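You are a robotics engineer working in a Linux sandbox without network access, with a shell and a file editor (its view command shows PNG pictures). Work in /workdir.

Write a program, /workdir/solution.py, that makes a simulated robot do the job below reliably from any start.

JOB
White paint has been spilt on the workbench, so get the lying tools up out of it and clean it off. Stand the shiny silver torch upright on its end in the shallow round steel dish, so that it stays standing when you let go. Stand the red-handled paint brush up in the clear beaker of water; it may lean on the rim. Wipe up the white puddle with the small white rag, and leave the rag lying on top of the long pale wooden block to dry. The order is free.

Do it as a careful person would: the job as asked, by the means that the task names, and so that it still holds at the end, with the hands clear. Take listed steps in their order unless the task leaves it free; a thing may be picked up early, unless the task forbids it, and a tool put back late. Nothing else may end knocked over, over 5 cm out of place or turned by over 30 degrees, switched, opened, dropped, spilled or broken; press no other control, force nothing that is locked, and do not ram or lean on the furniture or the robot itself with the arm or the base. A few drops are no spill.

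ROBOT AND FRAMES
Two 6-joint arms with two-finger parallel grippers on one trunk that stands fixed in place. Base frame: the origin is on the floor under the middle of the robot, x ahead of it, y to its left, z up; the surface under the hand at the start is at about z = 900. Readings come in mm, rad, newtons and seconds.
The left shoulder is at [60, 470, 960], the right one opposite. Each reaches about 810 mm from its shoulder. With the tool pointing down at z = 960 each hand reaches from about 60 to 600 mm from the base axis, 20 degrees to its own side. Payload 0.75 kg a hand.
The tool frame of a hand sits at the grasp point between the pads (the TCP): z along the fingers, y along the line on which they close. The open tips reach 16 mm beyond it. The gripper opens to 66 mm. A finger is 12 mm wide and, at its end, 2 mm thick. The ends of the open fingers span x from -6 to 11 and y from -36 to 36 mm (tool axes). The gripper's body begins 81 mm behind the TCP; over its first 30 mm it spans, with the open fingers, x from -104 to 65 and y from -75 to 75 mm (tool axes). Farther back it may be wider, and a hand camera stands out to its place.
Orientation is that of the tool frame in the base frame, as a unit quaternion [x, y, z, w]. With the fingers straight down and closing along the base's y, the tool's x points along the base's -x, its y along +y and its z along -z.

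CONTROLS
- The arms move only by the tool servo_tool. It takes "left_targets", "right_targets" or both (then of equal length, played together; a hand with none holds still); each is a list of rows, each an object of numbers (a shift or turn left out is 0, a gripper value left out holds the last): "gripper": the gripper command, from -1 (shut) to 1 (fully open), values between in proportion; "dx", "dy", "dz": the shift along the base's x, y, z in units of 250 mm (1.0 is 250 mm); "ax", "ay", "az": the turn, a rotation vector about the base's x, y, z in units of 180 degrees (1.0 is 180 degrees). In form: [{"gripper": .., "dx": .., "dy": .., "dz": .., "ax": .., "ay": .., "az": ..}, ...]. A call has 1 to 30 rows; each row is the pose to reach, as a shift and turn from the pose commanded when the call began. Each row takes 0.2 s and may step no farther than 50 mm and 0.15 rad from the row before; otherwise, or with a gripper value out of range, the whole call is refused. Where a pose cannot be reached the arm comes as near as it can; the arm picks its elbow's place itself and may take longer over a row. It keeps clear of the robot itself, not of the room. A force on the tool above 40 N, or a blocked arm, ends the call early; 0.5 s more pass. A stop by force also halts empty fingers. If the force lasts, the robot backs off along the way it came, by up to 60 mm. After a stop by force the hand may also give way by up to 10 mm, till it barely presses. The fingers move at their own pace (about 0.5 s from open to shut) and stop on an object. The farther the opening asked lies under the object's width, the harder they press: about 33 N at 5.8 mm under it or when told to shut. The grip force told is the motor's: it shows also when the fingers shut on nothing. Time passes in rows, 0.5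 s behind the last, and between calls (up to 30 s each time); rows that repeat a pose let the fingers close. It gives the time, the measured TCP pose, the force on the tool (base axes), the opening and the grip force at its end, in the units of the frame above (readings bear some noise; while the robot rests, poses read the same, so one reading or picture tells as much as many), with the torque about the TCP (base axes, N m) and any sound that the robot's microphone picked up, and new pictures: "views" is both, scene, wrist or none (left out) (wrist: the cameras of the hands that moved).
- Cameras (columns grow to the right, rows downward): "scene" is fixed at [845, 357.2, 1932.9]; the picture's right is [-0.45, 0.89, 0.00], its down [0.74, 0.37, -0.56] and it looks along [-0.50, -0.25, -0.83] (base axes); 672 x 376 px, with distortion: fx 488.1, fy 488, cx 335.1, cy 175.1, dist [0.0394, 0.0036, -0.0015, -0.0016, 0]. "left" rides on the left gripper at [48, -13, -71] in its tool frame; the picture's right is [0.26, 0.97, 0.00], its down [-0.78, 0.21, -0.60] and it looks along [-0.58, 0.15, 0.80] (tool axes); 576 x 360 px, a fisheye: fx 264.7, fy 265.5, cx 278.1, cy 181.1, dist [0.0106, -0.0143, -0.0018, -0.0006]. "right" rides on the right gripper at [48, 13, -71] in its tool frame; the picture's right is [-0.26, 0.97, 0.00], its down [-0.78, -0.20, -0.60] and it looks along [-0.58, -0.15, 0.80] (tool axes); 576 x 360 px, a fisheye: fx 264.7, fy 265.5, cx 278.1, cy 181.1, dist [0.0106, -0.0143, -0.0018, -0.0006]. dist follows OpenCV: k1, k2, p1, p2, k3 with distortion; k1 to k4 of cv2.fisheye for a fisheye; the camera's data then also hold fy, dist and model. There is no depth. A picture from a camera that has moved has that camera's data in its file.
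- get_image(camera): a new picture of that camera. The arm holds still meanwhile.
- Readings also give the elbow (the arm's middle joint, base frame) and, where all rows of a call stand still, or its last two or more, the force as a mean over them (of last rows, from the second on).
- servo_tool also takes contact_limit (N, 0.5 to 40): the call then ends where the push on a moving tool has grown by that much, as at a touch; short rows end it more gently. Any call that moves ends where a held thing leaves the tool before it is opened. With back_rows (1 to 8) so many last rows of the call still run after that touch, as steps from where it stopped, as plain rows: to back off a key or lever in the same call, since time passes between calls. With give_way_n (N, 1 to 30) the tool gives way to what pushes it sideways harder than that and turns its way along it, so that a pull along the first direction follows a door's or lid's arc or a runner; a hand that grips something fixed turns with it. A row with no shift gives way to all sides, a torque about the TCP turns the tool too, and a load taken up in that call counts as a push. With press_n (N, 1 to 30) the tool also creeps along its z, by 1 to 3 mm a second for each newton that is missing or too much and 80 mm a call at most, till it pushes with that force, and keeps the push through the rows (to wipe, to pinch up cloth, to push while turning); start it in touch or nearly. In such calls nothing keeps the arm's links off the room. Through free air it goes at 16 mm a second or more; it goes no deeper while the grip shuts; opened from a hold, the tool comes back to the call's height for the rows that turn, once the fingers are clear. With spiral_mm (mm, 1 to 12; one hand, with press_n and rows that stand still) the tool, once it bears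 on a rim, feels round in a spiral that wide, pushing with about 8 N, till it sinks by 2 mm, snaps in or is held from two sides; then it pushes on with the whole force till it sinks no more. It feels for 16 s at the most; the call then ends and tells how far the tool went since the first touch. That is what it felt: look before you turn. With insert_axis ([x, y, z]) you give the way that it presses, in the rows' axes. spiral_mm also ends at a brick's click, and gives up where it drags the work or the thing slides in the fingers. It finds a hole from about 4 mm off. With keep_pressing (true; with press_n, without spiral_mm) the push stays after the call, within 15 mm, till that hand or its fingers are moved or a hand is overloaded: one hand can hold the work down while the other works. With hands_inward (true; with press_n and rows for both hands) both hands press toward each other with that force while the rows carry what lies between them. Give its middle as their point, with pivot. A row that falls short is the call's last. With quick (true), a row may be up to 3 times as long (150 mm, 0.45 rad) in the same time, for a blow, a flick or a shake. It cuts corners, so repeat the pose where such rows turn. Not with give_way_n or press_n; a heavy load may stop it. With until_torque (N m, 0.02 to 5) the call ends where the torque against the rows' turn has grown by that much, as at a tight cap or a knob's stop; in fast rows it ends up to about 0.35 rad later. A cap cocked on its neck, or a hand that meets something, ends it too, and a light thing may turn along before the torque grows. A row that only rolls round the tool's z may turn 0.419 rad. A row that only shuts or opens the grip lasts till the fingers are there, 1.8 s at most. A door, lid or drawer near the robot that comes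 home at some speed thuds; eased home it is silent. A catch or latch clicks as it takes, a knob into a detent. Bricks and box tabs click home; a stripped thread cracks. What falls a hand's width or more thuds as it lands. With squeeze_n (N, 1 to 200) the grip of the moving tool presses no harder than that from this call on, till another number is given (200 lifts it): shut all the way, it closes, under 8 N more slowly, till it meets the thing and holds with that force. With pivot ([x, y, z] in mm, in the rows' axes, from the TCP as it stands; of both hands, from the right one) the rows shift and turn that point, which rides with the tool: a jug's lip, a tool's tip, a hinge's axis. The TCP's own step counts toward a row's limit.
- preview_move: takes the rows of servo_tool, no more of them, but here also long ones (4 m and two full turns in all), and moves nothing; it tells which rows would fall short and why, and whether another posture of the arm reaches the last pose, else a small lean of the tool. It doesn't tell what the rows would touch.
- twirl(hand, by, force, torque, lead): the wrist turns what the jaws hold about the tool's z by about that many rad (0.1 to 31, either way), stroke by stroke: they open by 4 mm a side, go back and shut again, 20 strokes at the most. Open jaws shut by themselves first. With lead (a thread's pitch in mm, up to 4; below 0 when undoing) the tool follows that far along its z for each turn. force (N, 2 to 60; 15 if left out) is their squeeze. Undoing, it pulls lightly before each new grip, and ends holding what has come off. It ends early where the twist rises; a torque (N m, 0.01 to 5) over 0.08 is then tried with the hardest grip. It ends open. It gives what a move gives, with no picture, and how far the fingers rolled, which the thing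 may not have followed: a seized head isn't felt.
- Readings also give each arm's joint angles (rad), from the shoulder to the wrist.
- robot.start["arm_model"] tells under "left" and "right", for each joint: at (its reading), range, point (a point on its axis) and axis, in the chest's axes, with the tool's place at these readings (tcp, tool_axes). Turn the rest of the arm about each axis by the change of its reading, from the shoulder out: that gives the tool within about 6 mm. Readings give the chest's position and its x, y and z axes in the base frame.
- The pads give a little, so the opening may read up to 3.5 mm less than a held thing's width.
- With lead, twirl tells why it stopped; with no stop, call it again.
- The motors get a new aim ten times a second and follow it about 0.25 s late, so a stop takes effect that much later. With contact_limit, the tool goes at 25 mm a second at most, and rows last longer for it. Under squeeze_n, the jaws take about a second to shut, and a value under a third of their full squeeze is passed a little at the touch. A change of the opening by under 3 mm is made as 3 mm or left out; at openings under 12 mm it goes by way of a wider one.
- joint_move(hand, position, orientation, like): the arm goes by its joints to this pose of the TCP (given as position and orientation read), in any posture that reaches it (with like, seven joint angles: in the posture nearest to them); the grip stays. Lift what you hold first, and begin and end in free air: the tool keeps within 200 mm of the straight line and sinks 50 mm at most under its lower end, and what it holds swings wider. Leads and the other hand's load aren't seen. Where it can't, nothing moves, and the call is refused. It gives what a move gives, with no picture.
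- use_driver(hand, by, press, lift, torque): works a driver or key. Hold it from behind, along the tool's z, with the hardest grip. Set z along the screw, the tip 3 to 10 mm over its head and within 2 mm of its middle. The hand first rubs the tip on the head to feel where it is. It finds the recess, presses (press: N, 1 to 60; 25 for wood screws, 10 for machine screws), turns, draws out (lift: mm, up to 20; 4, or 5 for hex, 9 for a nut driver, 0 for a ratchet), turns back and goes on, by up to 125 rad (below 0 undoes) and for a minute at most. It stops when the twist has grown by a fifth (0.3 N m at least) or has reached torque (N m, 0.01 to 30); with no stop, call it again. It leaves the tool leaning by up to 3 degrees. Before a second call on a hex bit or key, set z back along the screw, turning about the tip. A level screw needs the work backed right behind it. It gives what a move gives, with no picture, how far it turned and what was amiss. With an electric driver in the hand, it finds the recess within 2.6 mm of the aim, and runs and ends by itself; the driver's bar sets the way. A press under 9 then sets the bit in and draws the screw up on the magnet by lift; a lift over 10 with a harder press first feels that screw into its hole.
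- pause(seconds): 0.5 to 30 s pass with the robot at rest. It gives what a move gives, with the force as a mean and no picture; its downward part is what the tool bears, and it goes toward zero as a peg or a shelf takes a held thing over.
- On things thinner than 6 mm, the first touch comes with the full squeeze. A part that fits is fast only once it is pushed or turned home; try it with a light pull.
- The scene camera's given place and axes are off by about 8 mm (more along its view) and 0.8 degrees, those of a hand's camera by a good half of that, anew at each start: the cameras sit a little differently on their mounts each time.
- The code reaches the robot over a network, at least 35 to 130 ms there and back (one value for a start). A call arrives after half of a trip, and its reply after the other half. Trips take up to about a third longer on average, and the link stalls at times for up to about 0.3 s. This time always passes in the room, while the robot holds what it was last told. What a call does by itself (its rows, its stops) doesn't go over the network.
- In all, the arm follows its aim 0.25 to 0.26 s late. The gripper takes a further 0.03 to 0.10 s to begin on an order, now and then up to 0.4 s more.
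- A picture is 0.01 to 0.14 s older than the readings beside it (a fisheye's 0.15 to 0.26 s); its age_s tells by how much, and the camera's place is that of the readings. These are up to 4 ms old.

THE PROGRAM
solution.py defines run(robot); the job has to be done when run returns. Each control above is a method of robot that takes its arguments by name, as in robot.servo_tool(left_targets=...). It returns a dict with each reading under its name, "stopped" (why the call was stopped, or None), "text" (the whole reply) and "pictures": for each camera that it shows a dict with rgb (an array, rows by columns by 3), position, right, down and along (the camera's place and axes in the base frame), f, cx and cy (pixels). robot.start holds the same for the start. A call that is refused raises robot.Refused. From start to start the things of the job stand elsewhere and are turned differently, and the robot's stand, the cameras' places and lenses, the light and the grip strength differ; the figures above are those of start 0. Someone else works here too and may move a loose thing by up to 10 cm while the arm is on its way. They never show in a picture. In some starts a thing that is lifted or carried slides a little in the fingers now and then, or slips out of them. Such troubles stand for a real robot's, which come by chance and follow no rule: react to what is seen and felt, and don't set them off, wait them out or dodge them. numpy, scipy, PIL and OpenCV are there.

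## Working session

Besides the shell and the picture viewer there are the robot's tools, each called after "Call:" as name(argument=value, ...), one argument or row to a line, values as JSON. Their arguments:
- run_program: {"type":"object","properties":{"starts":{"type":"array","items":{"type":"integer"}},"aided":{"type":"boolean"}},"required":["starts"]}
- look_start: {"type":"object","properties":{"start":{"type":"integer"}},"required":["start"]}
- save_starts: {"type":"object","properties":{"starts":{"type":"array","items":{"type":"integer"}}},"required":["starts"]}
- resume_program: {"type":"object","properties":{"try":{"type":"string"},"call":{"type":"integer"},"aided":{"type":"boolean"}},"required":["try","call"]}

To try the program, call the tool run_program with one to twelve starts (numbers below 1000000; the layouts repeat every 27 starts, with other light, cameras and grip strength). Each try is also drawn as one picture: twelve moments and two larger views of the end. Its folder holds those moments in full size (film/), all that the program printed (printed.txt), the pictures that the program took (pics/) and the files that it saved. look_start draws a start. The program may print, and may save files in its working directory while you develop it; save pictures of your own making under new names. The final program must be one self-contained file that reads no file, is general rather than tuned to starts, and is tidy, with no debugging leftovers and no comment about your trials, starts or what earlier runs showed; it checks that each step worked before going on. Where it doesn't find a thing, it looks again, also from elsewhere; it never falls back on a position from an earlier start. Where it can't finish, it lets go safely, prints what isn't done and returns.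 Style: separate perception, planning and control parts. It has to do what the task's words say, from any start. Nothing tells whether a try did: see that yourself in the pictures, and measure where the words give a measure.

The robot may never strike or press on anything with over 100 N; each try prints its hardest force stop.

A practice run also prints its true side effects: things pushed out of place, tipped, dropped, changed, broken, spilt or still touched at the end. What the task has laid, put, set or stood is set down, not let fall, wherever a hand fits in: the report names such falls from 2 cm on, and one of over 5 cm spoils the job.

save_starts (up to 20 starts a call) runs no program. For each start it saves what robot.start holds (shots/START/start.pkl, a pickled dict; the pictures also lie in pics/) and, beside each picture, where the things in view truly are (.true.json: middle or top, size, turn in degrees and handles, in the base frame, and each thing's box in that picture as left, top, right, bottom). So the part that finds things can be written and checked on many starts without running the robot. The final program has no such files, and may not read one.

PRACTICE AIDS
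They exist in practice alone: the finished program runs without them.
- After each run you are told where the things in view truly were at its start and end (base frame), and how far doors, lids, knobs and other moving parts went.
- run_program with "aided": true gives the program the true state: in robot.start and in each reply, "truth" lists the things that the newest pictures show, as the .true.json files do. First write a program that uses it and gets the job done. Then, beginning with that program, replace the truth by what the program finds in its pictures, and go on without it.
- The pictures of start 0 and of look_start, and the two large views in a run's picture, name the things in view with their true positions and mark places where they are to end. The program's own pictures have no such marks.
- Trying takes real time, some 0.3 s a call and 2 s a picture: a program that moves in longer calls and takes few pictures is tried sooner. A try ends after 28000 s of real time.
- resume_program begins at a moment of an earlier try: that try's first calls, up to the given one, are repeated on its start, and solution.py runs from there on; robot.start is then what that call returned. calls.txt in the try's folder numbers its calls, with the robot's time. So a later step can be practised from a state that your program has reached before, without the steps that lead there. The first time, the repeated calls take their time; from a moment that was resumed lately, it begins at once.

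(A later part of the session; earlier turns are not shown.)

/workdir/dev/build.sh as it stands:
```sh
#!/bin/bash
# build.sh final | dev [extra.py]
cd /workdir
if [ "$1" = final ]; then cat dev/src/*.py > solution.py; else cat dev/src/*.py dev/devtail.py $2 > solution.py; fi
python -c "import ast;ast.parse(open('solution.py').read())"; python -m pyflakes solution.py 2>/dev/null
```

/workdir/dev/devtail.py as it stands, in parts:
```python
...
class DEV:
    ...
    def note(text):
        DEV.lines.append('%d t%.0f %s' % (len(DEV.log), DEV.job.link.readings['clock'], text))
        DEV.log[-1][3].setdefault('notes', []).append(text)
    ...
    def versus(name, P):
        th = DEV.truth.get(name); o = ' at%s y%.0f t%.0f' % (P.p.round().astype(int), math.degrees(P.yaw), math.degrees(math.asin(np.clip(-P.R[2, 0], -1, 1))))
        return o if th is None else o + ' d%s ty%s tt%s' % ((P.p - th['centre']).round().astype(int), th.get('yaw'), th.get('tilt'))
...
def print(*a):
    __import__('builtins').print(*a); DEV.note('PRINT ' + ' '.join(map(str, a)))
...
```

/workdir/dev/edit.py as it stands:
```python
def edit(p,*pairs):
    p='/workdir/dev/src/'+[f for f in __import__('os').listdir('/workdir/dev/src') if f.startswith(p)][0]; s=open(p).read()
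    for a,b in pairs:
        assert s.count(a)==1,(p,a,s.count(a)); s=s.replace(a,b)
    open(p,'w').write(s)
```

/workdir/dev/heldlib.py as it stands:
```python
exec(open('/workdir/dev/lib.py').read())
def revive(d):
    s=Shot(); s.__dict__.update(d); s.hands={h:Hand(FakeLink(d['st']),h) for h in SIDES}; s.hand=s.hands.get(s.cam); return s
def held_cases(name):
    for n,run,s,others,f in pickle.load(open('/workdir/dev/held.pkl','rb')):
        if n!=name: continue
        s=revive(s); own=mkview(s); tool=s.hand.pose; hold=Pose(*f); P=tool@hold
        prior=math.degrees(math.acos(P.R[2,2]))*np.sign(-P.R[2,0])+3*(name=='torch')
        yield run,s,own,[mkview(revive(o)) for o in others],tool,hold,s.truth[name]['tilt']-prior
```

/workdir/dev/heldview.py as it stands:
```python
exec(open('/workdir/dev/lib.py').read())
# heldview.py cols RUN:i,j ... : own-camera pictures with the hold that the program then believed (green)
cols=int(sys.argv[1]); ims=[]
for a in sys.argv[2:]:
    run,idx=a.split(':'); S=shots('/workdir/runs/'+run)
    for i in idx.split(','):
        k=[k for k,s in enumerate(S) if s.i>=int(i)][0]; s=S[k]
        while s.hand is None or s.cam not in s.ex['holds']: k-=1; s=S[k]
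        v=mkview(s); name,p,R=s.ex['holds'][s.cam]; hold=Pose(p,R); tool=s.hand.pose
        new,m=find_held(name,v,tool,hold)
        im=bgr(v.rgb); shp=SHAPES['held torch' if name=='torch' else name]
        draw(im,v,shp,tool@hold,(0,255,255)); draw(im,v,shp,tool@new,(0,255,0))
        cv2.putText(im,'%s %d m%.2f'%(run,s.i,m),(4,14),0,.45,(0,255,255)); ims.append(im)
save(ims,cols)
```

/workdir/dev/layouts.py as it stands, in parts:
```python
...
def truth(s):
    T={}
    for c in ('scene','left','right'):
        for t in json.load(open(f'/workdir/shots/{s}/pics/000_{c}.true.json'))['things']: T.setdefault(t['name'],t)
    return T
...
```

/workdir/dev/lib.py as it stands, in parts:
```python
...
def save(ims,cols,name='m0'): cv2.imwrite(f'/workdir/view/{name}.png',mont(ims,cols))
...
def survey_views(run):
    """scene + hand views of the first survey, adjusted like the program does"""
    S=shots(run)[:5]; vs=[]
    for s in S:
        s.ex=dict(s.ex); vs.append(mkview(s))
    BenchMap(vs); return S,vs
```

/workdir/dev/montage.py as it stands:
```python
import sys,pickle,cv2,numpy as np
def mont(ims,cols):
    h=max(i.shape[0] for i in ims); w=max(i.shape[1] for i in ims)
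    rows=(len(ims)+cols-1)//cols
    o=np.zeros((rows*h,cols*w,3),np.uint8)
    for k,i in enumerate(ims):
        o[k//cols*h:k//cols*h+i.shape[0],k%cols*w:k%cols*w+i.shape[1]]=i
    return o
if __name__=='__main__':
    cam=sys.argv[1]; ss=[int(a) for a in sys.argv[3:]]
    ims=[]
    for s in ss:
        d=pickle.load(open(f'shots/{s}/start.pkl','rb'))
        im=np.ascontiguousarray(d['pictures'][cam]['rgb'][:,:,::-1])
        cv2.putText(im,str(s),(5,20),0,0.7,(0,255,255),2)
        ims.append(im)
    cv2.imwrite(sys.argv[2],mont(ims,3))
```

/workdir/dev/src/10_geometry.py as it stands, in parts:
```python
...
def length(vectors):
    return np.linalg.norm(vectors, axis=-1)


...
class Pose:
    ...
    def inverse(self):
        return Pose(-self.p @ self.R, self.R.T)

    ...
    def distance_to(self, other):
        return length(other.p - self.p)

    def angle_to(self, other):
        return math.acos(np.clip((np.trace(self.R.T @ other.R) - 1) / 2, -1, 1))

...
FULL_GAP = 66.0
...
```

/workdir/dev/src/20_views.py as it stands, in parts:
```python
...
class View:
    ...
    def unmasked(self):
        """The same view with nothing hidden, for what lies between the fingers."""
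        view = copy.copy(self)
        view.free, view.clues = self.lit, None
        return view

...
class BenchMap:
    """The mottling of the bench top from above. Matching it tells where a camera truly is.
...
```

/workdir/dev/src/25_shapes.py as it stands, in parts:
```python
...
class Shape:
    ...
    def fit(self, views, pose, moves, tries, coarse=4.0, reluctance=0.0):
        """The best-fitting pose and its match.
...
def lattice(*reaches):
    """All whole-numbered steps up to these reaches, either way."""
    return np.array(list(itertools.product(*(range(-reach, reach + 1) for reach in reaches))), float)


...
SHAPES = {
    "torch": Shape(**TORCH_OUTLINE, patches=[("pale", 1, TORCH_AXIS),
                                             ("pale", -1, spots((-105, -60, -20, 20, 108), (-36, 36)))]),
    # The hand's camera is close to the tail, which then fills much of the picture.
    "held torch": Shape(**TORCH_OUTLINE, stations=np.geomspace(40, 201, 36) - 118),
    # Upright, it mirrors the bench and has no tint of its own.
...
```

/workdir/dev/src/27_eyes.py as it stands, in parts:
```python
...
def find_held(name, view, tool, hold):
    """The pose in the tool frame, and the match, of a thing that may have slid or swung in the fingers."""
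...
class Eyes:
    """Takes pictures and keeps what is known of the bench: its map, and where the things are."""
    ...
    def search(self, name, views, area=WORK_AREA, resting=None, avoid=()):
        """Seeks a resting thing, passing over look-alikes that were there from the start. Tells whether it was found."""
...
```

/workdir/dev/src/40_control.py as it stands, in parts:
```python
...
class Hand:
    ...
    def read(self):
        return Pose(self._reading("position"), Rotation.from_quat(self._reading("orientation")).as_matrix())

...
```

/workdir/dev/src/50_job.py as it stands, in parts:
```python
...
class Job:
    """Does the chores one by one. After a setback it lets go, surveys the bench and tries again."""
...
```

```bash
cd /workdir && cat > dev/exp/detour.py <<'EOF'

DETOUR_COST = -40
_pn, _go, _mh = places_near, grasp_options, Job.make_handy
ALONG = [None]
def places_near(name, thing, obstacles): return [p for p in _pn(name, thing, obstacles) if p.distance_to(thing) > 50 and p.angle_to(thing) > 0.5]
def grasp_options(name, thing):
    groups = _go(name, thing)
    return [g for g in groups if name != 'brush' or abs(g[0][1].hold.inverse().p[0] - ALONG[0]) < 8]
_bp = Job.best_plan
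def best_plan(self, name, thing, sequels):
    ALONG[0] = 35 if sequels.func is moving_options else -30
    return _bp(self, name, thing, sequels)
Job.best_plan = best_plan
_oc = Job.open_chores
Job.open_chores = lambda self: {k: v for k, v in _oc(self).items() if 'puddle' not in k}
_hr = Eyes.has_room
def has_room(self, name, pose):
    r = _hr(self, name, pose); DEV.note('room %s %s%s' % (name, r, DEV.versus('x', pose))); return r
Eyes.has_room = has_room
TRIES_PER_CHORE = 3
EOF
dev/build.sh dev dev/exp/detour.py
```

```text
(no output)
```

Call:
run_program(
  starts=[17,18,19,20],
  aided=true,
)

```text
start 17: the program ran to its end; ended at 308 s after 212 calls; force stops 0; side effects: none; picture: runs/037_start17/film.png
truly, at the start (base frame, mm): torch middle [424.0, 138.0, 922.0], turned 16.0 degrees; steel parts dish middle [646.0, 87.0, 921.0], turned 16.0 degrees; paint brush middle [444.0, -400.0, 908.0], turned 87.0 degrees; water beaker middle [547.0, -80.0, 960.0], turned -107.0 degrees; white rag middle [595.0, 241.0, 903.0], its own corners [[542.0, 257.0, 903.0], [614.0, 193.0, 903.0], [647.0, 223.0, 903.0], [575.0, 287.0, 903.0]], 100% lying open; maple offcut middle [464.0, 431.0, 910.0], turned 50.0 degrees; guitar neck middle [204.0, -771.0, 992.0], turned -21.0 degrees; inner neck holder bar middle [259.0, -807.0, 1020.0], turned to -0.0 degrees (shut 0.0, open 110.0); sixth tuning peg middle [36.0, -662.0, 975.0], turned to 0.0 degrees (shut 0.0, open 360.0); outer neck holder bar middle [95.0, -746.0, 980.0], turned to 0.6 degrees (shut 0.0, open 110.0); old bridge plate middle [600.0, 500.0, 906.0], turned -90.0 degrees; G guitar string middle [282.0, -815.0, 933.0]; B guitar string middle [300.0, -821.0, 941.0];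 high E guitar string middle [324.0, -824.0, 944.0]; sanding block middle [628.0, -539.0, 910.0], turned -42.0 degrees; D guitar string middle [277.0, -820.0, 930.0]
truly, at the end (base frame, mm): torch middle [641.0, 87.0, 996.0], turned -3.0 degrees; steel parts dish middle [646.0, 87.0, 921.0], turned 16.0 degrees; paint brush middle [573.0, -73.0, 1002.0], turned -167.0 degrees; water beaker middle [547.0, -80.0, 960.0], turned -107.0 degrees; white rag middle [595.0, 241.0, 903.0], its own corners [[542.0, 257.0, 903.0], [614.0, 193.0, 903.0], [647.0, 223.0, 903.0], [575.0, 287.0, 903.0]], 100% lying open; maple offcut middle [464.0, 431.0, 910.0], turned 50.0 degrees; guitar neck middle [204.0, -771.0, 992.0], turned -21.0 degrees; inner neck holder bar middle [259.0, -807.0, 1020.0], turned to -0.0 degrees (shut 0.0, open 110.0); sixth tuning peg middle [36.0, -662.0, 975.0], turned to 0.0 degrees (shut 0.0, open 360.0); outer neck holder bar middle [95.0, -746.0, 980.0], turned to 0.6 degrees (shut 0.0, open 110.0); G guitar string middle [282.0, -815.0, 933.0]; B guitar string middle [300.0, -821.0, 941.0]; high E guitar string middle [324.0, -824.0, 944.0]; D guitar string middle [277.0, -820.0, 930.0]; old bridge plate middle [600.0, 500.0, 906.0], turned -90.0 degrees; A guitar string middle [282.0, -833.0, 932.0]
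truly, parts that move: inner neck holder bar turns from 0 (shut) to 110 (open) degrees: -0 at the start, -0 to -0 on the way, -0 at the end; sixth tuning peg turns from 0 (shut) to 360 (open) degrees: 0 at the start, 0 to 0 on the way, 0 at the end; outer neck holder bar turns from 0 (shut) to 110 (open) degrees: 0.6 at the start, 0.6 to 0.6 on the way, 0.6 at the end; cleaner start key slides from 0 (shut) to 2 (open) mm: -0 at the start, -0 to -0 on the way, -0 at the end; cleaner lid turns from 0 (shut) to 105 (open) degrees: -0 at the start, -0 to -0 on the way, -0 at the end; buffing wheel turns from 0 (shut) to 360 (open) degrees: 0 at the start, 0 to 0 on the way, 0 at the end; kitchen scale tare button slides from 0 (shut) to 2 (open) mm: -0 at the start, -0 to -0 on the way, -0 at the end; screwdriver case lid turns from 0 (shut) to 115 (open) degrees: -0 at the start, -0 to -0 on the way, -0 at the end
Setback: the thing slipped out of the fingers.

start 18: the program ran to its end; ended at 332 s after 232 calls; force stops 0; side effects: none; picture: runs/037_start18/film.png
truly, at the start (base frame, mm): torch middle [455.0, 114.0, 922.0], turned -89.0 degrees; steel parts dish middle [598.0, 99.0, 921.0], turned 101.0 degrees; paint brush middle [428.0, -389.0, 908.0], turned 176.0 degrees; water beaker middle [512.0, -140.0, 960.0], turned -21.0 degrees; white rag middle [545.0, 241.0, 903.0], its own corners [[492.0, 257.0, 903.0], [564.0, 193.0, 903.0], [597.0, 223.0, 903.0], [525.0, 287.0, 903.0]], 100% lying open; maple offcut middle [390.0, 522.0, 910.0], turned -20.0 degrees; old bridge plate middle [550.0, 500.0, 906.0], turned -90.0 degrees; guitar neck middle [154.0, -771.0, 992.0], turned -21.0 degrees; inner neck holder bar middle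 [209.0, -807.0, 1020.0], turned to -0.0 degrees (shut 0.0, open 110.0); sanding block middle [578.0, -539.0, 910.0], turned -42.0 degrees; high E guitar string middle [274.0, -824.0, 944.0]; B guitar string middle [250.0, -821.0, 941.0]; outer neck holder bar middle [45.0, -746.0, 980.0], turned to 0.6 degrees (shut 0.0, open 110.0); G guitar string middle [232.0, -815.0, 933.0]; D guitar string middle [227.0, -820.0, 930.0]; dull control plate middle [640.0, 480.0, 901.0], turned -95.0 degrees
truly, at the end (base frame, mm): torch middle [594.0, 97.0, 996.0], turned 13.0 degrees; steel parts dish middle [598.0, 99.0, 921.0], turned 101.0 degrees; paint brush middle [538.0, -134.0, 1002.0], turned -165.0 degrees; water beaker middle [512.0, -140.0, 960.0], turned -21.0 degrees; white rag middle [545.0, 241.0, 903.0], its own corners [[492.0, 257.0, 903.0], [564.0, 193.0, 903.0], [597.0, 223.0, 903.0], [525.0, 287.0, 903.0]], 100% lying open; maple offcut middle [390.0, 522.0, 910.0], turned -20.0 degrees; guitar neck middle [154.0, -771.0, 992.0], turned -21.0 degrees; inner neck holder bar middle [209.0, -807.0, 1020.0], turned to -0.0 degrees (shut 0.0, open 110.0); old bridge plate middle [550.0, 500.0, 906.0], turned -90.0 degrees; sanding block middle [578.0, -539.0, 910.0], turned -42.0 degrees; outer neck holder bar middle [45.0, -746.0, 980.0], turned to 0.6 degrees (shut 0.0, open 110.0); high E guitar string middle [274.0, -824.0, 944.0]; B guitar string middle [250.0, -821.0, 941.0]; G guitar string middle [232.0, -815.0, 933.0]; D guitar string middle [227.0, -820.0, 930.0]
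truly, parts that move: inner neck holder bar turns from 0 (shut) to 110 (open) degrees: -0 at the start, -0 to -0 on the way, -0 at the end; outer neck holder bar turns from 0 (shut) to 110 (open) degrees: 0.6 at the start, 0.6 to 0.6 on the way, 0.6 at the end; cleaner start key slides from 0 (shut) to 2 (open) mm: -0 at the start, -0 to -0 on the way, -0 at the end; cleaner lid turns from 0 (shut) to 105 (open) degrees: -0 at the start, -0 to -0 on the way, -0 at the end; buffing wheel turns from 0 (shut) to 360 (open) degrees: 0 at the start, 0 to 0 on the way, 0 at the end; kitchen scale tare button slides from 0 (shut) to 2 (open) mm: -0 at the start, -0 to -0 on the way, -0 at the end; screwdriver case lid turns from 0 (shut) to 115 (open) degrees: -0 at the start, -0 to -0 on the way, -0 at the end; multimeter dial turns from 0 (shut) to 180 (open) degrees: 0 at the start, 0 to 0 on the way, 0 at the end
Setback: the thing slipped out of the fingers.

start 19: the program ran to its end; ended at 246 s after 177 calls; force stops 0; side effects: none; picture: runs/037_start19/film.png
truly, at the start (base frame, mm): torch middle [369.0, 57.0, 922.0], turned -88.0 degrees; steel parts dish middle [490.0, 30.0, 921.0], turned -90.0 degrees; paint brush middle [421.0, -292.0, 908.0], turned 62.0 degrees; water beaker middle [460.0, -120.0, 960.0], turned -90.0 degrees; white rag middle [495.0, 191.0, 903.0], its own corners [[442.0, 207.0, 903.0], [514.0, 143.0, 903.0], [547.0, 173.0, 903.0], [475.0, 237.0, 903.0]], 100% lying open; maple offcut middle [321.0, 304.0, 910.0], turned -76.0 degrees; old bridge plate middle [500.0, 450.0, 906.0], turned -90.0 degrees; sanding block middle [528.0, -589.0, 910.0], turned -42.0 degrees; dull control plate middle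 [590.0, 430.0, 901.0], turned -95.0 degrees; black meter plug middle [597.0, -720.0, 967.0], turned -86.0 degrees; guitar neck middle [104.0, -821.0, 992.0], turned -21.0 degrees; inner neck holder bar middle [159.0, -857.0, 1020.0], turned to -0.0 degrees (shut 0.0, open 110.0); spare knob middle [654.0, -574.0, 912.0], turned -50.0 degrees; red meter plug middle [606.0, -738.0, 967.0], turned -86.0 degrees; neck screw middle [496.0, -798.0, 920.0], turned -111.0 degrees
truly, at the end (base frame, mm): torch middle [486.0, 34.0, 996.0], turned 2.0 degrees; steel parts dish middle [490.0, 30.0, 921.0], turned -90.0 degrees; paint brush middle [486.0, -119.0, 1002.0], turned -180.0 degrees; water beaker middle [460.0, -120.0, 960.0], turned -90.0 degrees; white rag middle [495.0, 191.0, 903.0], its own corners [[442.0, 207.0, 903.0], [514.0, 143.0, 903.0], [547.0, 173.0, 903.0], [475.0, 237.0, 903.0]], 100% lying open; maple offcut middle [321.0, 304.0, 910.0], turned -76.0 degrees; old bridge plate middle [500.0, 450.0, 906.0], turned -90.0 degrees; sanding block middle [528.0, -589.0, 910.0], turned -42.0 degrees; dull control plate middle [590.0, 430.0, 901.0], turned -95.0 degrees; guitar neck middle [104.0, -821.0, 992.0], turned -21.0 degrees; inner neck holder bar middle [159.0, -857.0, 1020.0], turned to -0.0 degrees (shut 0.0, open 110.0)
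truly, parts that move: inner neck holder bar turns from 0 (shut) to 110 (open) degrees: -0 at the start, -0 to -0 on the way, -0 at the end; cleaner start key slides from 0 (shut) to 2 (open) mm: -0 at the start, -0 to -0 on the way, -0 at the end; cleaner lid turns from 0 (shut) to 105 (open) degrees: -0 at the start, -0 to -0 on the way, -0 at the end; buffing wheel turns from 0 (shut) to 360 (open) degrees: 0 at the start, 0 to 0 on the way, 0 at the end; kitchen scale tare button slides from 0 (shut) to 2 (open) mm: -0 at the start, -0 to -0 on the way, -0 at the end; buffer power key slides from 0 (shut) to 2 (open) mm: -0 at the start, -0 to -0 on the way, -0 at the end; multimeter dial turns from 0 (shut) to 180 (open) degrees: 0 at the start, 0 to 0 on the way, 0 at the end; peg winder handle turns from 0 (shut) to 360 (open) degrees: 0 at the start, 0 to 0 on the way, 0 at the end
Setback: the torch does not sit well in the fingers.

start 20: the program ran to its end; ended at 214 s after 154 calls; force stops 0; side effects: none; picture: runs/037_start20/film.png
truly, at the start (base frame, mm): torch middle [373.0, 124.0, 922.0], turned 65.0 degrees; steel parts dish middle [584.0, 85.0, 921.0], turned 164.0 degrees; paint brush middle [471.0, -291.0, 908.0], turned -159.0 degrees; water beaker middle [510.0, -140.0, 960.0], turned -150.0 degrees; white rag middle [545.0, 241.0, 903.0], its own corners [[492.0, 257.0, 903.0], [564.0, 193.0, 903.0], [597.0, 223.0, 903.0], [525.0, 287.0, 903.0]], 100% lying open; maple offcut middle [461.0, 395.0, 910.0], turned 174.0 degrees; guitar neck middle [154.0, -771.0, 992.0], turned -21.0 degrees; inner neck holder bar middle [209.0, -807.0, 1020.0], turned to -0.0 degrees (shut 0.0, open 110.0); sanding block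 middle [578.0, -539.0, 910.0], turned -42.0 degrees; sixth tuning peg middle [-14.0, -662.0, 975.0], turned to 0.0 degrees (shut 0.0, open 360.0); high E guitar string middle [274.0, -824.0, 944.0]; B guitar string middle [250.0, -821.0, 941.0]; G guitar string middle [232.0, -815.0, 933.0]; D guitar string middle [227.0, -820.0, 930.0]; A guitar string middle [232.0, -833.0, 932.0]; low E guitar string middle [242.0, -842.0, 934.0]
truly, at the end (base frame, mm): torch middle [583.0, 89.0, 996.0], turned -52.0 degrees; steel parts dish middle [584.0, 85.0, 921.0], turned 164.0 degrees; paint brush middle [506.0, -115.0, 1002.0], turned -82.0 degrees; water beaker middle [510.0, -141.0, 960.0], turned -149.0 degrees; white rag middle [545.0, 241.0, 903.0], its own corners [[492.0, 257.0, 903.0], [564.0, 193.0, 903.0], [597.0, 223.0, 903.0], [525.0, 287.0, 903.0]], 100% lying open; maple offcut middle [461.0, 395.0, 910.0], turned 174.0 degrees; guitar neck middle [154.0, -771.0, 992.0], turned -21.0 degrees; inner neck holder bar middle [209.0, -807.0, 1020.0], turned to -0.0 degrees (shut 0.0, open 110.0); old bridge plate middle [550.0, 500.0, 906.0], turned -90.0 degrees; sixth tuning peg middle [-14.0, -662.0, 975.0], turned to 0.0 degrees (shut 0.0, open 360.0); outer neck holder bar middle [45.0, -746.0, 980.0], turned to 0.6 degrees (shut 0.0, open 110.0); sanding block middle [578.0, -539.0, 910.0], turned -42.0 degrees; high E guitar string middle [274.0, -824.0, 944.0]; B guitar string middle [250.0, -821.0, 941.0]; G guitar string middle [232.0, -815.0, 933.0]; fifth tuning peg middle [-49.0, -651.0, 966.0], turned to 0.0 degrees (shut 0.0, open 360.0)
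truly, parts that move: inner neck holder bar turns from 0 (shut) to 110 (open) degrees: -0 at the start, -0 to -0 on the way, -0 at the end; sixth tuning peg turns from 0 (shut) to 360 (open) degrees: 0 at the start, 0 to 0 on the way, 0 at the end; fifth tuning peg turns from 0 (shut) to 360 (open) degrees: 0 at the start, 0 to 0 on the way, 0 at the end; cleaner start key slides from 0 (shut) to 2 (open) mm: -0 at the start, -0 to -0 on the way, -0 at the end; cleaner lid turns from 0 (shut) to 105 (open) degrees: -0 at the start, -0 to -0 on the way, -0 at the end; buffing wheel turns from 0 (shut) to 360 (open) degrees: 0 at the start, 0 to 0 on the way, 0 at the end; kitchen scale tare button slides from 0 (shut) to 2 (open) mm: -0 at the start, -0 to -0 on the way, -0 at the end; outer neck holder bar turns from 0 (shut) to 110 (open) degrees: 0.6 at the start, 0.6 to 0.6 on the way, 0.6 at the end
```

```bash
cd /workdir && for s in 17 18 19 20; do echo == $s; grep -E "held|touch|grip 0|PRINT|STOP|SOUND" runs/037_start$s/notes.txt | cut -c1-135 | sed 's/stopped in //'; echo rooms $(grep -c "room torch True" runs/037_start$s/notes.txt)/$(grep -c "room torch" runs/037_start$s/notes.txt) $(grep -c "room brush True" runs/037_start$s/notes.txt)/$(grep -c "room brush" runs/037_start$s/notes.txt); done
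```

```text
== 17
33 t49 grip 0 z900.9 l F[-1  2  5] g26.8/32.5
37 t53 held torch m0.33 ch[-2.8  1.5  1.9][ 0.5 -0.1 -0.1] at[425 136 990] y16 t-2 d[ 1  2 -4] ty16.0 tt1
43 t63 touch True l err[-1.9  2.5 10.4][ 0.2 -0.   0.1] F[ -3   3 -11] g26.8/32.9
61 t91 grip 0 z901.6 l F[ 8 -2 10] g26.6/33.3
65 t96 held torch m0.29 ch[-0.8  0.   0.8][-0.2 -0.5  0.1] at[481 134 986] y-64 t-3 d[ 0 -2 -4] ty-65.0 tt1
72 t106 held torch m0.25 ch[-3.2  2.5 -3.7][-0.7  0.5  0.2] at[ 638   88 1050] y60 t89 d[ 1  0 -5] ty13.0 tt93
76 t110 held torch m0.27 ch[-3.   1.3  1.6][-0.3  0.1  0.2] at[ 643   87 1022] y25 t90 d[ 1 -1 -9] ty5.0 tt93
84 t119 touch True l err[-0.4 -2.5 -7.7][-0.   0.2 -0.3] F[-4  4 -8] g26.6/33.3
101 t150 touch True r err[-0.1 -0.1  0.5][-0.1 -0.  -0.2] F[ 5 -1 22] g65.9/0.4
102 t151 grip 0 z900.7 r F[-10  -4  16] g50.2/33.1
104 t155 STOP row 5 (right hand): the held thing left the tool; the commanded pose is now the measured one
104 t155 PRINT Setback: the thing slipped out of the fingers.
134 t201 touch True r err[0.9 1.5 1.2][ 0.3 -0.1 -0.1] F[ 2  1 15] g65.9/0.5
135 t202 grip 0 z900.9 r F[ 4  2 18] g50.0/32.8
139 t206 held brush m0.57 ch[ 1.1 -0.1  2.6][ 0.7 -0.   0. ] at[ 446 -397  973] y87 t1 d[-2  4 -2] ty88.0 tt2
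146 t216 touch True r err[-0.6  0.9  2. ][ 0.3 -0.4  0.3] F[-7 -3 -8] g50.0/32.8
161 t239 touch True r err[1.  0.  4.6][-0.3 -0.6  0.4] F[-8 -2 -4] g65.9/0.1
162 t240 grip 0 z904.1 r F[6 1 1] g21.5/33.5
166 t244 held brush m0.74 ch[-4.5 -2.   2.7][2.  0.1 0.6] at[ 504 -288  971] y47 t1 d[-1  5 -3] ty47.0 tt1
176 t258 held brush m0.59 ch[-1.6 -1.1 -2.4][-0.3 -0.1  0.6] at[ 553  -73 1152] y-163 t79 d[ 1  4 -2] ty-159.0 tt78
182 t264 held brush m0.59 ch[ 0.8 -0.8 -0.8][ 0.1  0.2 -0.4] at[ 555  -70 1123] y-156 t79 d[ 0  5 -1] ty-153.0 tt78
185 t268 held brush m0.60 ch[-0.1  0.2  0.4][-0.3 -0.1  0.1] at[ 554  -73 1075] y-161 t78 d[ 1  5 -2] ty-158.0 tt78
rooms 3/39 7/96
== 18
32 t47 grip 0 z899.7 l F[ 0 -1  6] g26.7/29.5
36 t51 held torch m0.33 ch[ 3.7  1.  -2.4][ 0.  -1.1 -0.3] at[460 117 991] y-88 t-3 d[ 0  4 -2] ty-89.0 tt3
45 t62 touch True l err[-6.6  1.6  1.9][-0.3  0.3  0.3] F[ -5   7 -10] g26.7/30.1
61 t88 grip 0 z899.1 l F[0 1 4] g26.5/30.3
65 t92 held torch m0.28 ch[-1.9  1.  -0.4][-0.4 -0.7  0.3] at[428  56 993] y-49 t-3 d[ 5 -4 -2] ty-49.0 tt2
73 t104 held torch m0.25 ch[-0.9 -1.4  2.7][1.6 0.6 0.1] at[ 605   98 1056] y51 t89 d[ 6 -2 -6] ty25.0 tt94
78 t109 held torch m0.22 ch[ 0.3 -1.3 -1. ][-0.1 -1.   0.3] at[ 599  100 1025] y147 t89 d[ 5 -1 -5] ty16.0 tt93
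88 t119 touch True l err[-2.4  1.1 -2.1][-0.   0.2 -0.5] F[ -1   2 -10] g25.8/27.9
109 t156 touch True r err[0.9 0.5 0. ][ 0.2  0.  -0.5] F[ 4  1 18] g65.9/0.1
110 t157 grip 0 z900.3 r F[-2 -1 17] g50.4/30.1
112 t161 STOP row 5 (right hand): the held thing left the tool; the commanded pose is now the measured one
112 t161 PRINT Setback: the thing slipped out of the fingers.
146 t216 touch True r err[ 1.2  1.  -0.4][ 0.1 -0.  -0.2] F[ 7  3 16] g65.9/0.1
147 t217 grip 0 z899.5 r F[ 2  0 14] g50.0/29.9
151 t221 held brush m0.60 ch[0.5 1.3 0.7][-0.7 -0.5 -0. ] at[ 431 -395  980] y180 t-1 d[ 4 -6 -1] ty179.0 tt1
161 t235 touch True r err[-1.9 -1.3  1.8][-0.1 -0.1  0.2] F[ 0  1 -9] g50.0/29.2
177 t262 touch True r err[-1.6 -1.8 -2. ][-0.5 -0.5  0.4] F[ 8 -1 21] g65.9/0.1
178 t264 grip 0 z898.4 r F[-6 -3 16] g22.3/29.6
182 t268 held brush m0.70 ch[-3.5 -0.4  7. ][-0.3 -3.   1.1] at[ 465 -340  969] y95 t-3 d[ 4 -3 -3] ty95.0 tt4
191 t279 held brush m0.55 ch[2.1 0.8 0.6][0.  5.8 2.2] at[ 526 -142 1157] y176 t84 d[4 0 1] ty-164.0 tt84
198 t284 held brush m0.56 ch[ 0.3  0.3 -2.8][ 0.1 -0.4  0.3] at[ 522 -140 1157] y-166 t78 d[ 1 -1  2] ty-153.0 tt79
202 t288 held brush m0.56 ch[-0.1  0.1  0.6][ 0.2 -0.2  0.1] at[ 523 -138 1120] y-164 t78 d[ 1 -1  2] ty-151.0 tt79
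205 t292 held brush m0.56 ch[1.4 1.  0.5][-0.   0.3 -0.4] at[ 524 -138 1078] y-161 t79 d[ 3 -1  2] ty-148.0 tt80
rooms 1/25 8/92
== 19
31 t44 grip 0 z898.2 l F[-1  1  6] g26.5/32.5
35 t48 held torch m0.35 ch[-11.3  -3.1   7. ][-1.2 -0.3  0.1] at[367  36 986] y-87 t-3 d[ -1 -19  -7] ty-87.0 tt7
42 t58 held torch m0.28 ch[ 2.   1.  -8.1][-0.9  1.5 -0.1] at[ 481   32 1058] y13 t88 d[  2  -1 -13] ty-2.0 tt94
47 t63 held torch m0.28 ch[ 5.  -2.3 -7.9][-0.1 17.2  0.3] at[ 481   33 1033] y-2 t73 d[-5  1 -6] ty-8.0 tt92
48 t65 PRINT Setback: the torch does not sit well in the fingers.
58 t81 touch True l err[ 1.4  1.2 -4.1][ 0.2  0.  -0.2] F[ -2   0 -11] g25.5/32.8
91 t130 grip 0 z899.6 l F[ 5 -4  8] g28.0/32.7
95 t134 held torch m0.38 ch[-11.1  -3.1   4.3][-2.4 -0.5 -0.1] at[370  52 988] y-86 t-2 d[ -1 -11  -3] ty-87.0 tt3
102 t144 held torch m0.31 ch[ 0.6  0.6 -2.2][0.  0.6 0.1] at[ 486   31 1057] y44 t89 d[ 1  0 -8] ty6.0 tt93
105 t147 held torch m0.29 ch[ 0.4  0.4 -0.3][ 1.5 -0.9 -0.3] at[ 487   29 1025] y155 t89 d[ 0 -1 -8] ty4.0 tt93
112 t155 touch True l err[-2.2  3.9  8.7][0.2 0.1 0.2] F[  0   1 -11] g27.5/33.6
129 t183 touch True r err[0.6 0.  0.8][ 0.1 -0.1 -0.3] F[ 2 -1 10] g66.0/0.2
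130 t184 grip 0 z900.9 r F[ 6  3 16] g21.5/32.8
134 t188 held brush m0.63 ch[-6.4 -1.9  3.4][-1.   0.5  1.4] at[ 428 -290  977] y62 t1 d[ 4  1 -3] ty63.0 tt1
144 t201 held brush m0.55 ch[ 4.1 -0.5 -4.5][-0.4  0.4  0.2] at[ 467 -122 1157] y-178 t79 d[-1  2  2] ty-170.0 tt78
148 t205 held brush m0.56 ch[1.  0.8 0.1][-0.   0.1  0.2] at[ 469 -118 1124] y-177 t79 d[0 1 3] ty-169.0 tt78
151 t208 held brush m0.56 ch[ 0.5 -0.4 -0.1][ 0.2 -0.1 -0.1] at[ 469 -119 1076] y-179 t79 d[0 1 4] ty-170.0 tt78
rooms 0/36 0/38
== 20
31 t50 grip 0 z899.7 l F[0 0 7] g25.9/32.9
35 t54 held torch m0.39 ch[-1.  -1.2  2.2][-0.  -0.7  0.1] at[374 119 989] y66 t-3 d[-3 -1 -4] ty65.0 tt2
46 t67 touch True l err[-1.9 -1.1  2.3][-0.1 -0.  -0.2] F[ -1   1 -12] g25.9/32.7
62 t94 grip 0 z899.3 l F[ 9 -7 10] g26.6/32.9
66 t98 held torch m0.30 ch[-1.9 -0.2 -0.2][-1.3 -0.7 -1.4] at[430 222 992] y93 t-3 d[-5  8 -2] ty92.0 tt2
73 t107 held torch m0.28 ch[-2.8  2.6 -0.1][0.3 1.6 2.4] at[ 580   88 1053] y-4 t86 d[ -4  -3 -16] ty-16.0 tt94
77 t112 held torch m0.28 ch[-0.5 -1.1  1.3][-0.3  0.1  0. ] at[ 579   83 1026] y-90 t90 d[ -4  -3 -15] ty-50.0 tt92
86 t122 touch True l err[ -0.1   0.2 -14.3][ 0.1 -0.1 -0.2] F[ -3   0 -10] g25.9/30.5
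104 t153 touch True r err[-1.2  0.9 -2.1][ 0.1 -0.1 -0.3] F[ 4  1 16] g65.8/0.0
105 t154 grip 0 z898.5 r F[-1 -3  9] g23.1/33.1
109 t158 held brush m0.62 ch[ 1.8 -0.  -0.2][-0.4  1.3  1.3] at[ 480 -292  978] y-144 t0 d[ 7 -1  0] ty-150.0 tt1
116 t167 held brush m0.56 ch[-9.2 -4.1  7.4][-2.  -2.1  3.8] at[ 498 -119 1146] y-101 t76 d[-2  8 -3] ty-107.0 tt78
121 t170 held brush m0.60 ch[ 2.   0.8 -1.3][0.  0.9 0.2] at[ 509 -129 1156] y-84 t79 d[0 6 0] ty-87.0 tt80
125 t174 held brush m0.61 ch[ 0.1 -0.1 -0.5][ 0.3 -0.   0.2] at[ 501 -126 1124] y-83 t79 d[-2  6  0] ty-86.0 tt79
128 t178 held brush m0.62 ch[ 5.5  2.5 -4.6][ 0.2 -1.3  0.2] at[ 507 -131 1081] y-86 t77 d[0 2 5] ty-87.0 tt79
rooms 6/37 2/32
```

```bash
cd /workdir && python dev/heldset.py > /dev/null; cat > dev/t31.py <<'EOF'
exec(open('/workdir/dev/heldlib.py').read())
def fh(view,tool,hold,ax,sz,sy,rel):
    x, y, z = tool.R.T
    thing = tool @ hold
    shifts = [(*shift, 0, 0, 0) for shift in (ax * thing.R[:,0], sz * z, sy * y)]
    turns = [(*np.cross(turn, thing.p - tool.p), *turn) for turn in (0.05 * y, 0.02 * z, 0.02 * x)]
    pose, match = SHAPES['held torch'].fit([view.unmasked()], thing, np.array(shifts + turns), lattice(3, 3, 1, 10, 0, 0), coarse=2.0, reluctance=rel)
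    return tool.inverse() @ pose, match
C=list(held_cases('torch'))
for cfg in eval(sys.argv[1]):
    o=[]; bad=[]
    for run,s,own,others,tool,hold,e in C:
        if abs(e)>70 and 'start13' not in run or (run,s.i)==('036_start13',68): continue
        h,m=fh(own,tool,hold,*cfg); P=tool@h; T=s.truth['torch']
        sw=math.degrees(math.acos(P.R[2,2]))*np.sign(-P.R[2,0])+3-T['tilt']
        if abs(e)>8: bad.append('e%.0f:m%.0f,err%.0f,off%.0f'%(e,m*100,sw,length(h.inverse().p[1:]))); continue
        o.append((m*100,(P.p-T['centre'])@P.R[:,0],sw,e,length(h.inverse().p[1:])))
    o=np.array(o); print(cfg,len(o),*np.percentile(o,(0,10,50,90,100),axis=0).T); print('    ',*bad)
EOF
(python dev/t31.py "[(2,3,2,.007),(1,3,2,.007),(1,2,2,.007)]" > /tmp/a.txt & python dev/t31.py "[(2,3,2,.012),(1,2,2,.012),(0.1,2,2,.007)]" > /tmp/b.txt; wait); cat /tmp/a.txt /tmp/b.txt; python dev/heldview.py 3 037_start19:35,42,47 037_start20:66,73 037_start18:78
```

```text
(2, 3, 2, 0.007) 74 [22.  25.9 30.  37.1 46.5] [-11.   -5.2   0.5   6.5  16. ] [-7.1 -2.9 -0.4  0.4 24.5] [-0.9 -0.3  0.1  2.7  6.3] [0.4 1.3 2.6 4.7 6.9]
     e47:m15,err-26,off13 e56:m15,err-31,off11 e55:m6,err-38,off3 e55:m5,err-37,off4 e55:m6,err-39,off3 e27:m21,err-2,off9
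(1, 3, 2, 0.007) 74 [21.6 25.8 29.1 37.1 47.6] [-10.9  -4.6  -0.1   6.4  11.3] [-7.6 -2.9 -0.4  0.6 27. ] [-0.9 -0.3  0.1  2.7  6.3] [0.8 1.3 2.6 5.  7.9]
     e47:m13,err-24,off13 e56:m15,err-26,off8 e55:m6,err-51,off11 e55:m5,err-54,off16 e55:m5,err-48,off13 e27:m25,err-10,off8
(1, 2, 2, 0.007) 74 [20.5 25.4 29.3 37.  47.4] [-13.1  -6.    0.    6.4  11.5] [-7.3 -2.8 -0.4  0.6 28.5] [-0.9 -0.3  0.1  2.7  6.3] [0.4 1.3 2.7 5.  7. ]
     e47:m8,err-42,off7 e56:m8,err-49,off11 e55:m4,err-38,off5 e55:m2,err-36,off5 e55:m3,err-39,off7 e27:m16,err-1,off9
(2, 3, 2, 0.012) 74 [21.2 24.3 29.2 36.  45.1] [-11.   -5.3   0.3   6.5  12. ] [-6.8 -2.6 -0.4  0.3  0.9] [-0.9 -0.3  0.1  2.7  6.3] [0.6 1.3 2.6 4.8 6.8]
     e47:m8,err-26,off14 e56:m6,err-48,off9 e55:m4,err-47,off14 e55:m4,err-42,off2 e55:m4,err-50,off12 e27:m15,err-2,off9
(1, 2, 2, 0.012) 74 [20.6 23.3 28.7 36.4 46.2] [-17.3  -5.6  -0.    6.3  11.4] [-7.4 -2.3 -0.4  0.4 28.5] [-0.9 -0.3  0.1  2.7  6.3] [0.6 1.3 2.5 4.8 7. ]
     e47:m5,err-42,off7 e56:m5,err-48,off9 e55:m0,err-35,off4 e55:m4,err-45,off4 e55:m2,err-48,off8 e27:m10,err-1,off9
(0.1, 2, 2, 0.007) 74 [20.3 23.8 27.7 36.6 47.4] [-15.5  -4.7  -0.9   6.   10.7] [-6.4 -2.9 -0.6  0.3 22.7] [-0.9 -0.3  0.1  2.7  6.3] [0.7 1.3 2.7 5.3 6.9]
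     e47:m5,err-24,off10 e56:m7,err-46,off10 e55:m5,err-32,off7 e55:m1,err-30,off7 e55:m3,err-35,off5 e27:m15,err-1,off9
```

View /workdir/view/m0.png

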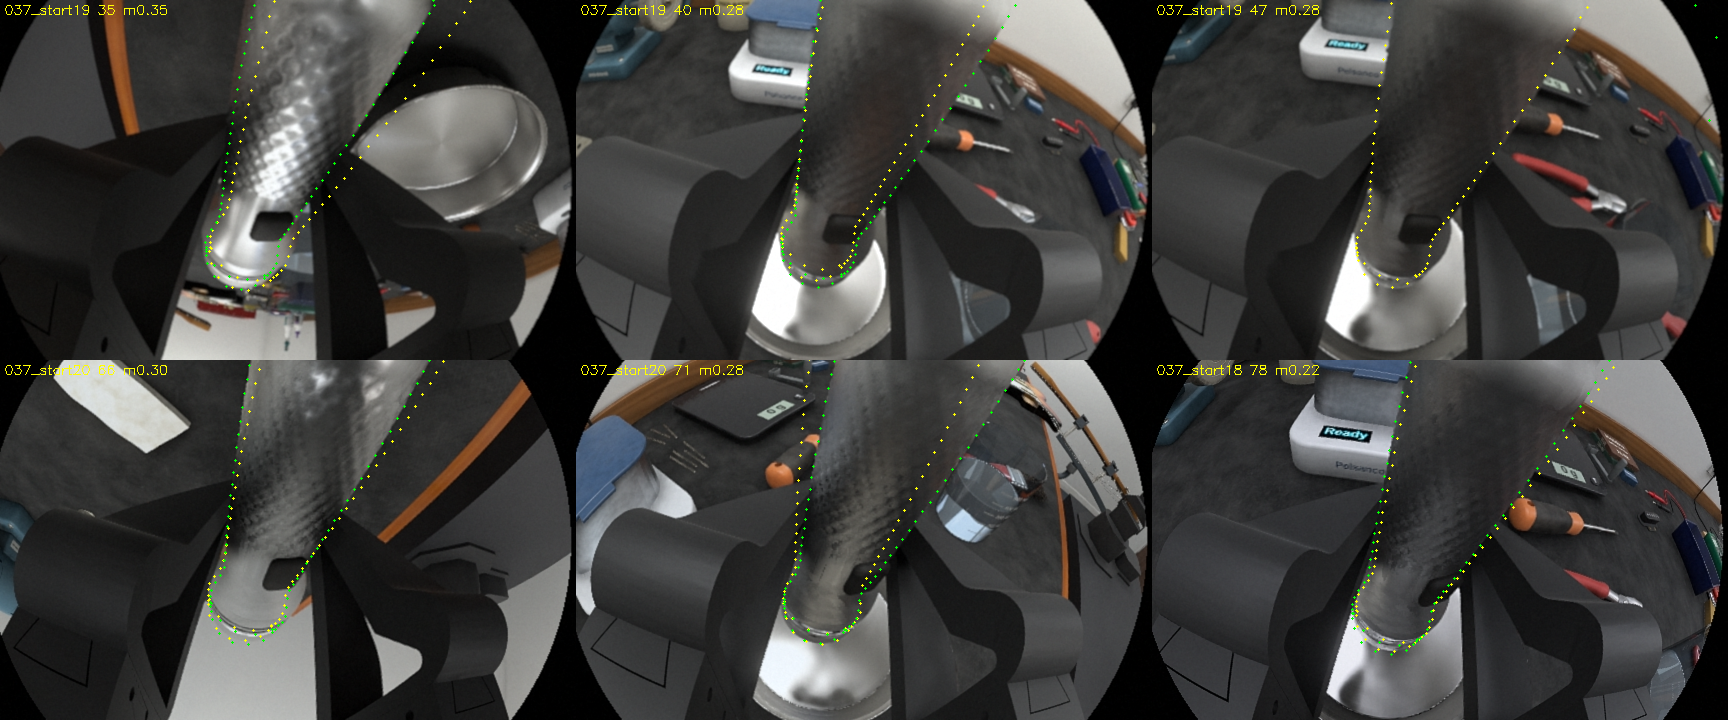

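```bash
cd /workdir && cat > /tmp/e1.py <<'EOF'
import sys; sys.path.insert(0,'/workdir/dev')
from edit import edit
edit('25',
('''        evidence, best_trust = np.zeros((2, len(places), len(weights))), np.full((len(places), 1), 1e-3)
''','''        evidence = np.zeros((2, len(places), len(weights)))
        best_trust, best_sight = np.full((2, len(places), 1), 1e-3)
'''),
('''                best_trust[part] = np.maximum(best_trust[part], trust * np.minimum(1, 5 * shown[1].mean(axis=1))[:, None])
        found, seen = evidence
        return found / np.maximum(seen, 0.6 * best_trust) @ weights / self.total_weight''',
'''                sight = np.minimum(1, 5 * shown[1].mean(axis=1))[:, None]
                best_trust[part] = np.maximum(best_trust[part], trust * sight)
                best_sight[part] = np.maximum(best_sight[part], sight)
        found, seen = evidence
        return best_sight * found / np.maximum(seen, 0.6 * best_trust) @ weights / self.total_weight'''))
EOF
python /tmp/e1.py; (python dev/t31.py "[(2,3,2,.007),(1,3,2,.007),(2,3,2,.004)]" > /tmp/a.txt & python dev/t31.py "[(2,3,2,.01),(2,2,2,.007),(1.3,3,2,.005)]" > /tmp/b.txt; wait); cat /tmp/a.txt /tmp/b.txt
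```

```text
(2, 3, 2, 0.007) 74 [22.  25.7 30.  37.1 46.5] [-11.   -5.2   0.5   6.5  16. ] [-7.1 -2.9 -0.4  0.4  0.9] [-0.9 -0.3  0.1  2.7  6.3] [0.4 1.3 2.6 4.8 6.9]
     e47:m15,err-26,off13 e56:m15,err-31,off11 e55:m6,err-38,off3 e55:m5,err-37,off4 e55:m6,err-39,off3 e27:m21,err-2,off9
(1, 3, 2, 0.007) 74 [21.2 25.1 29.1 37.1 47.6] [-10.9  -4.6   0.    6.4  11.3] [-7.6 -2.9 -0.4  0.4  2.8] [-0.9 -0.3  0.1  2.7  6.3] [0.8 1.2 2.6 5.  7. ]
     e47:m13,err-24,off13 e56:m15,err-26,off8 e55:m6,err-51,off11 e55:m5,err-54,off16 e55:m5,err-48,off13 e27:m16,err-1,off10
(2, 3, 2, 0.004) 74 [22.2 26.7 30.5 37.4 47.4] [-10.9  -4.8   0.9   7.8  16. ] [-6.3 -3.  -0.4  0.6  1.1] [-0.9 -0.3  0.1  2.7  6.3] [0.4 1.3 2.7 5.2 6.9]
     e47:m18,err-26,off13 e56:m18,err-31,off11 e55:m8,err-38,off3 e55:m7,err-36,off4 e55:m8,err-39,off3 e27:m24,err-2,off9
(2, 3, 2, 0.01) 74 [21.5 24.7 29.2 36.3 45.6] [-11.   -5.3   0.4   6.5  12. ] [-7.1 -2.9 -0.4  0.3  0.9] [-0.9 -0.3  0.1  2.7  6.3] [0.4 1.3 2.6 4.8 6.9]
     e47:m10,err-26,off14 e56:m7,err-48,off9 e55:m4,err-47,off14 e55:m5,err-42,off2 e55:m4,err-51,off12 e27:m17,err-2,off9
(2, 2, 2, 0.007) 74 [21.4 26.1 29.9 36.7 47.5] [-10.9  -5.5   1.    8.1  12.1] [-7.4 -2.7 -0.4  0.4  2.9] [-0.9 -0.3  0.1  2.7  6.3] [0.3 1.3 2.7 4.9 6.9]
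     e47:m16,err-22,off11 e56:m8,err-48,off9 e55:m5,err-40,off6 e55:m5,err-37,off4 e55:m5,err-39,off1 e27:m14,err-1,off9
(1.3, 3, 2, 0.005) 74 [21.5 26.3 29.8 37.4 47.8] [-10.9  -4.6   0.3   6.5  11.3] [-6.6 -2.6 -0.4  0.4  2.9] [-0.9 -0.3  0.1  2.7  6.3] [0.5 1.3 2.6 5.1 7. ]
     e47:m17,err-23,off11 e56:m17,err-29,off10 e55:m6,err-40,off6 e55:m5,err-51,off17 e55:m6,err-47,off15 e27:m19,err-1,off9
```

```bash
cd /workdir && cat > /tmp/e1.py <<'EOF'
import sys; sys.path.insert(0,'/workdir/dev')
from edit import edit
edit('27',('find_held(hand.held, view, hand.pose, hand.hold)','find_held(hand.held, view, hand.pose, hand.first_hold)'))
edit('40',
('''        self.lead = np.zeros(6)
        self.held = self.hold = None
''','''        self.lead = np.zeros(6)
        # The held thing's name, and its pose in the tool frame: now, and as it was gripped.
        self.held = self.hold = self.first_hold = None
'''),
('''    def release(self, gap=FULL_GAP):
        self.held = self.hold = None
''','''    def note_hold(self, name, hold):
        self.held, self.hold, self.first_hold = name, hold, hold

    def release(self, gap=FULL_GAP):
        self.note_hold(None, None)
'''))
edit('50',('''        hand.held, hand.hold = name, grasp.hold if name == "rag" else hand.pose.inverse() @ grasp.tool @ grasp.hold
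''','''        hand.note_hold(name, grasp.hold if name == "rag" else hand.pose.inverse() @ grasp.tool @ grasp.hold)
'''))
EOF
python /tmp/e1.py; cat > dev/t32.py <<'EOF'
exec(open('/workdir/dev/lib.py').read())
import re
ims=[]
for run in sys.argv[1:]:
    run='/workdir/runs/'+run; S,vs=survey_views(run); M=BenchMap(vs)
    im=np.dstack([(M.weight>0)*160]*3).astype(np.uint8)
    for l in open(run+'/notes.txt'):
        g=re.search(r'room (\w+) (\w+) at\[\s*(-?\d+)\s+(-?\d+)',l)
        if g: cv2.circle(im,(int((int(g[4])+640)/2),int((int(g[3])-240)/2)),3 if g[2]=='True' else 1,(0,255,0) if g[2]=='True' else (0,0,255),-1)
    ims.append(im)
save(ims,2)
EOF
python dev/t32.py 037_start17 037_start18 037_start19 037_start20
```

```text
(no output)
```

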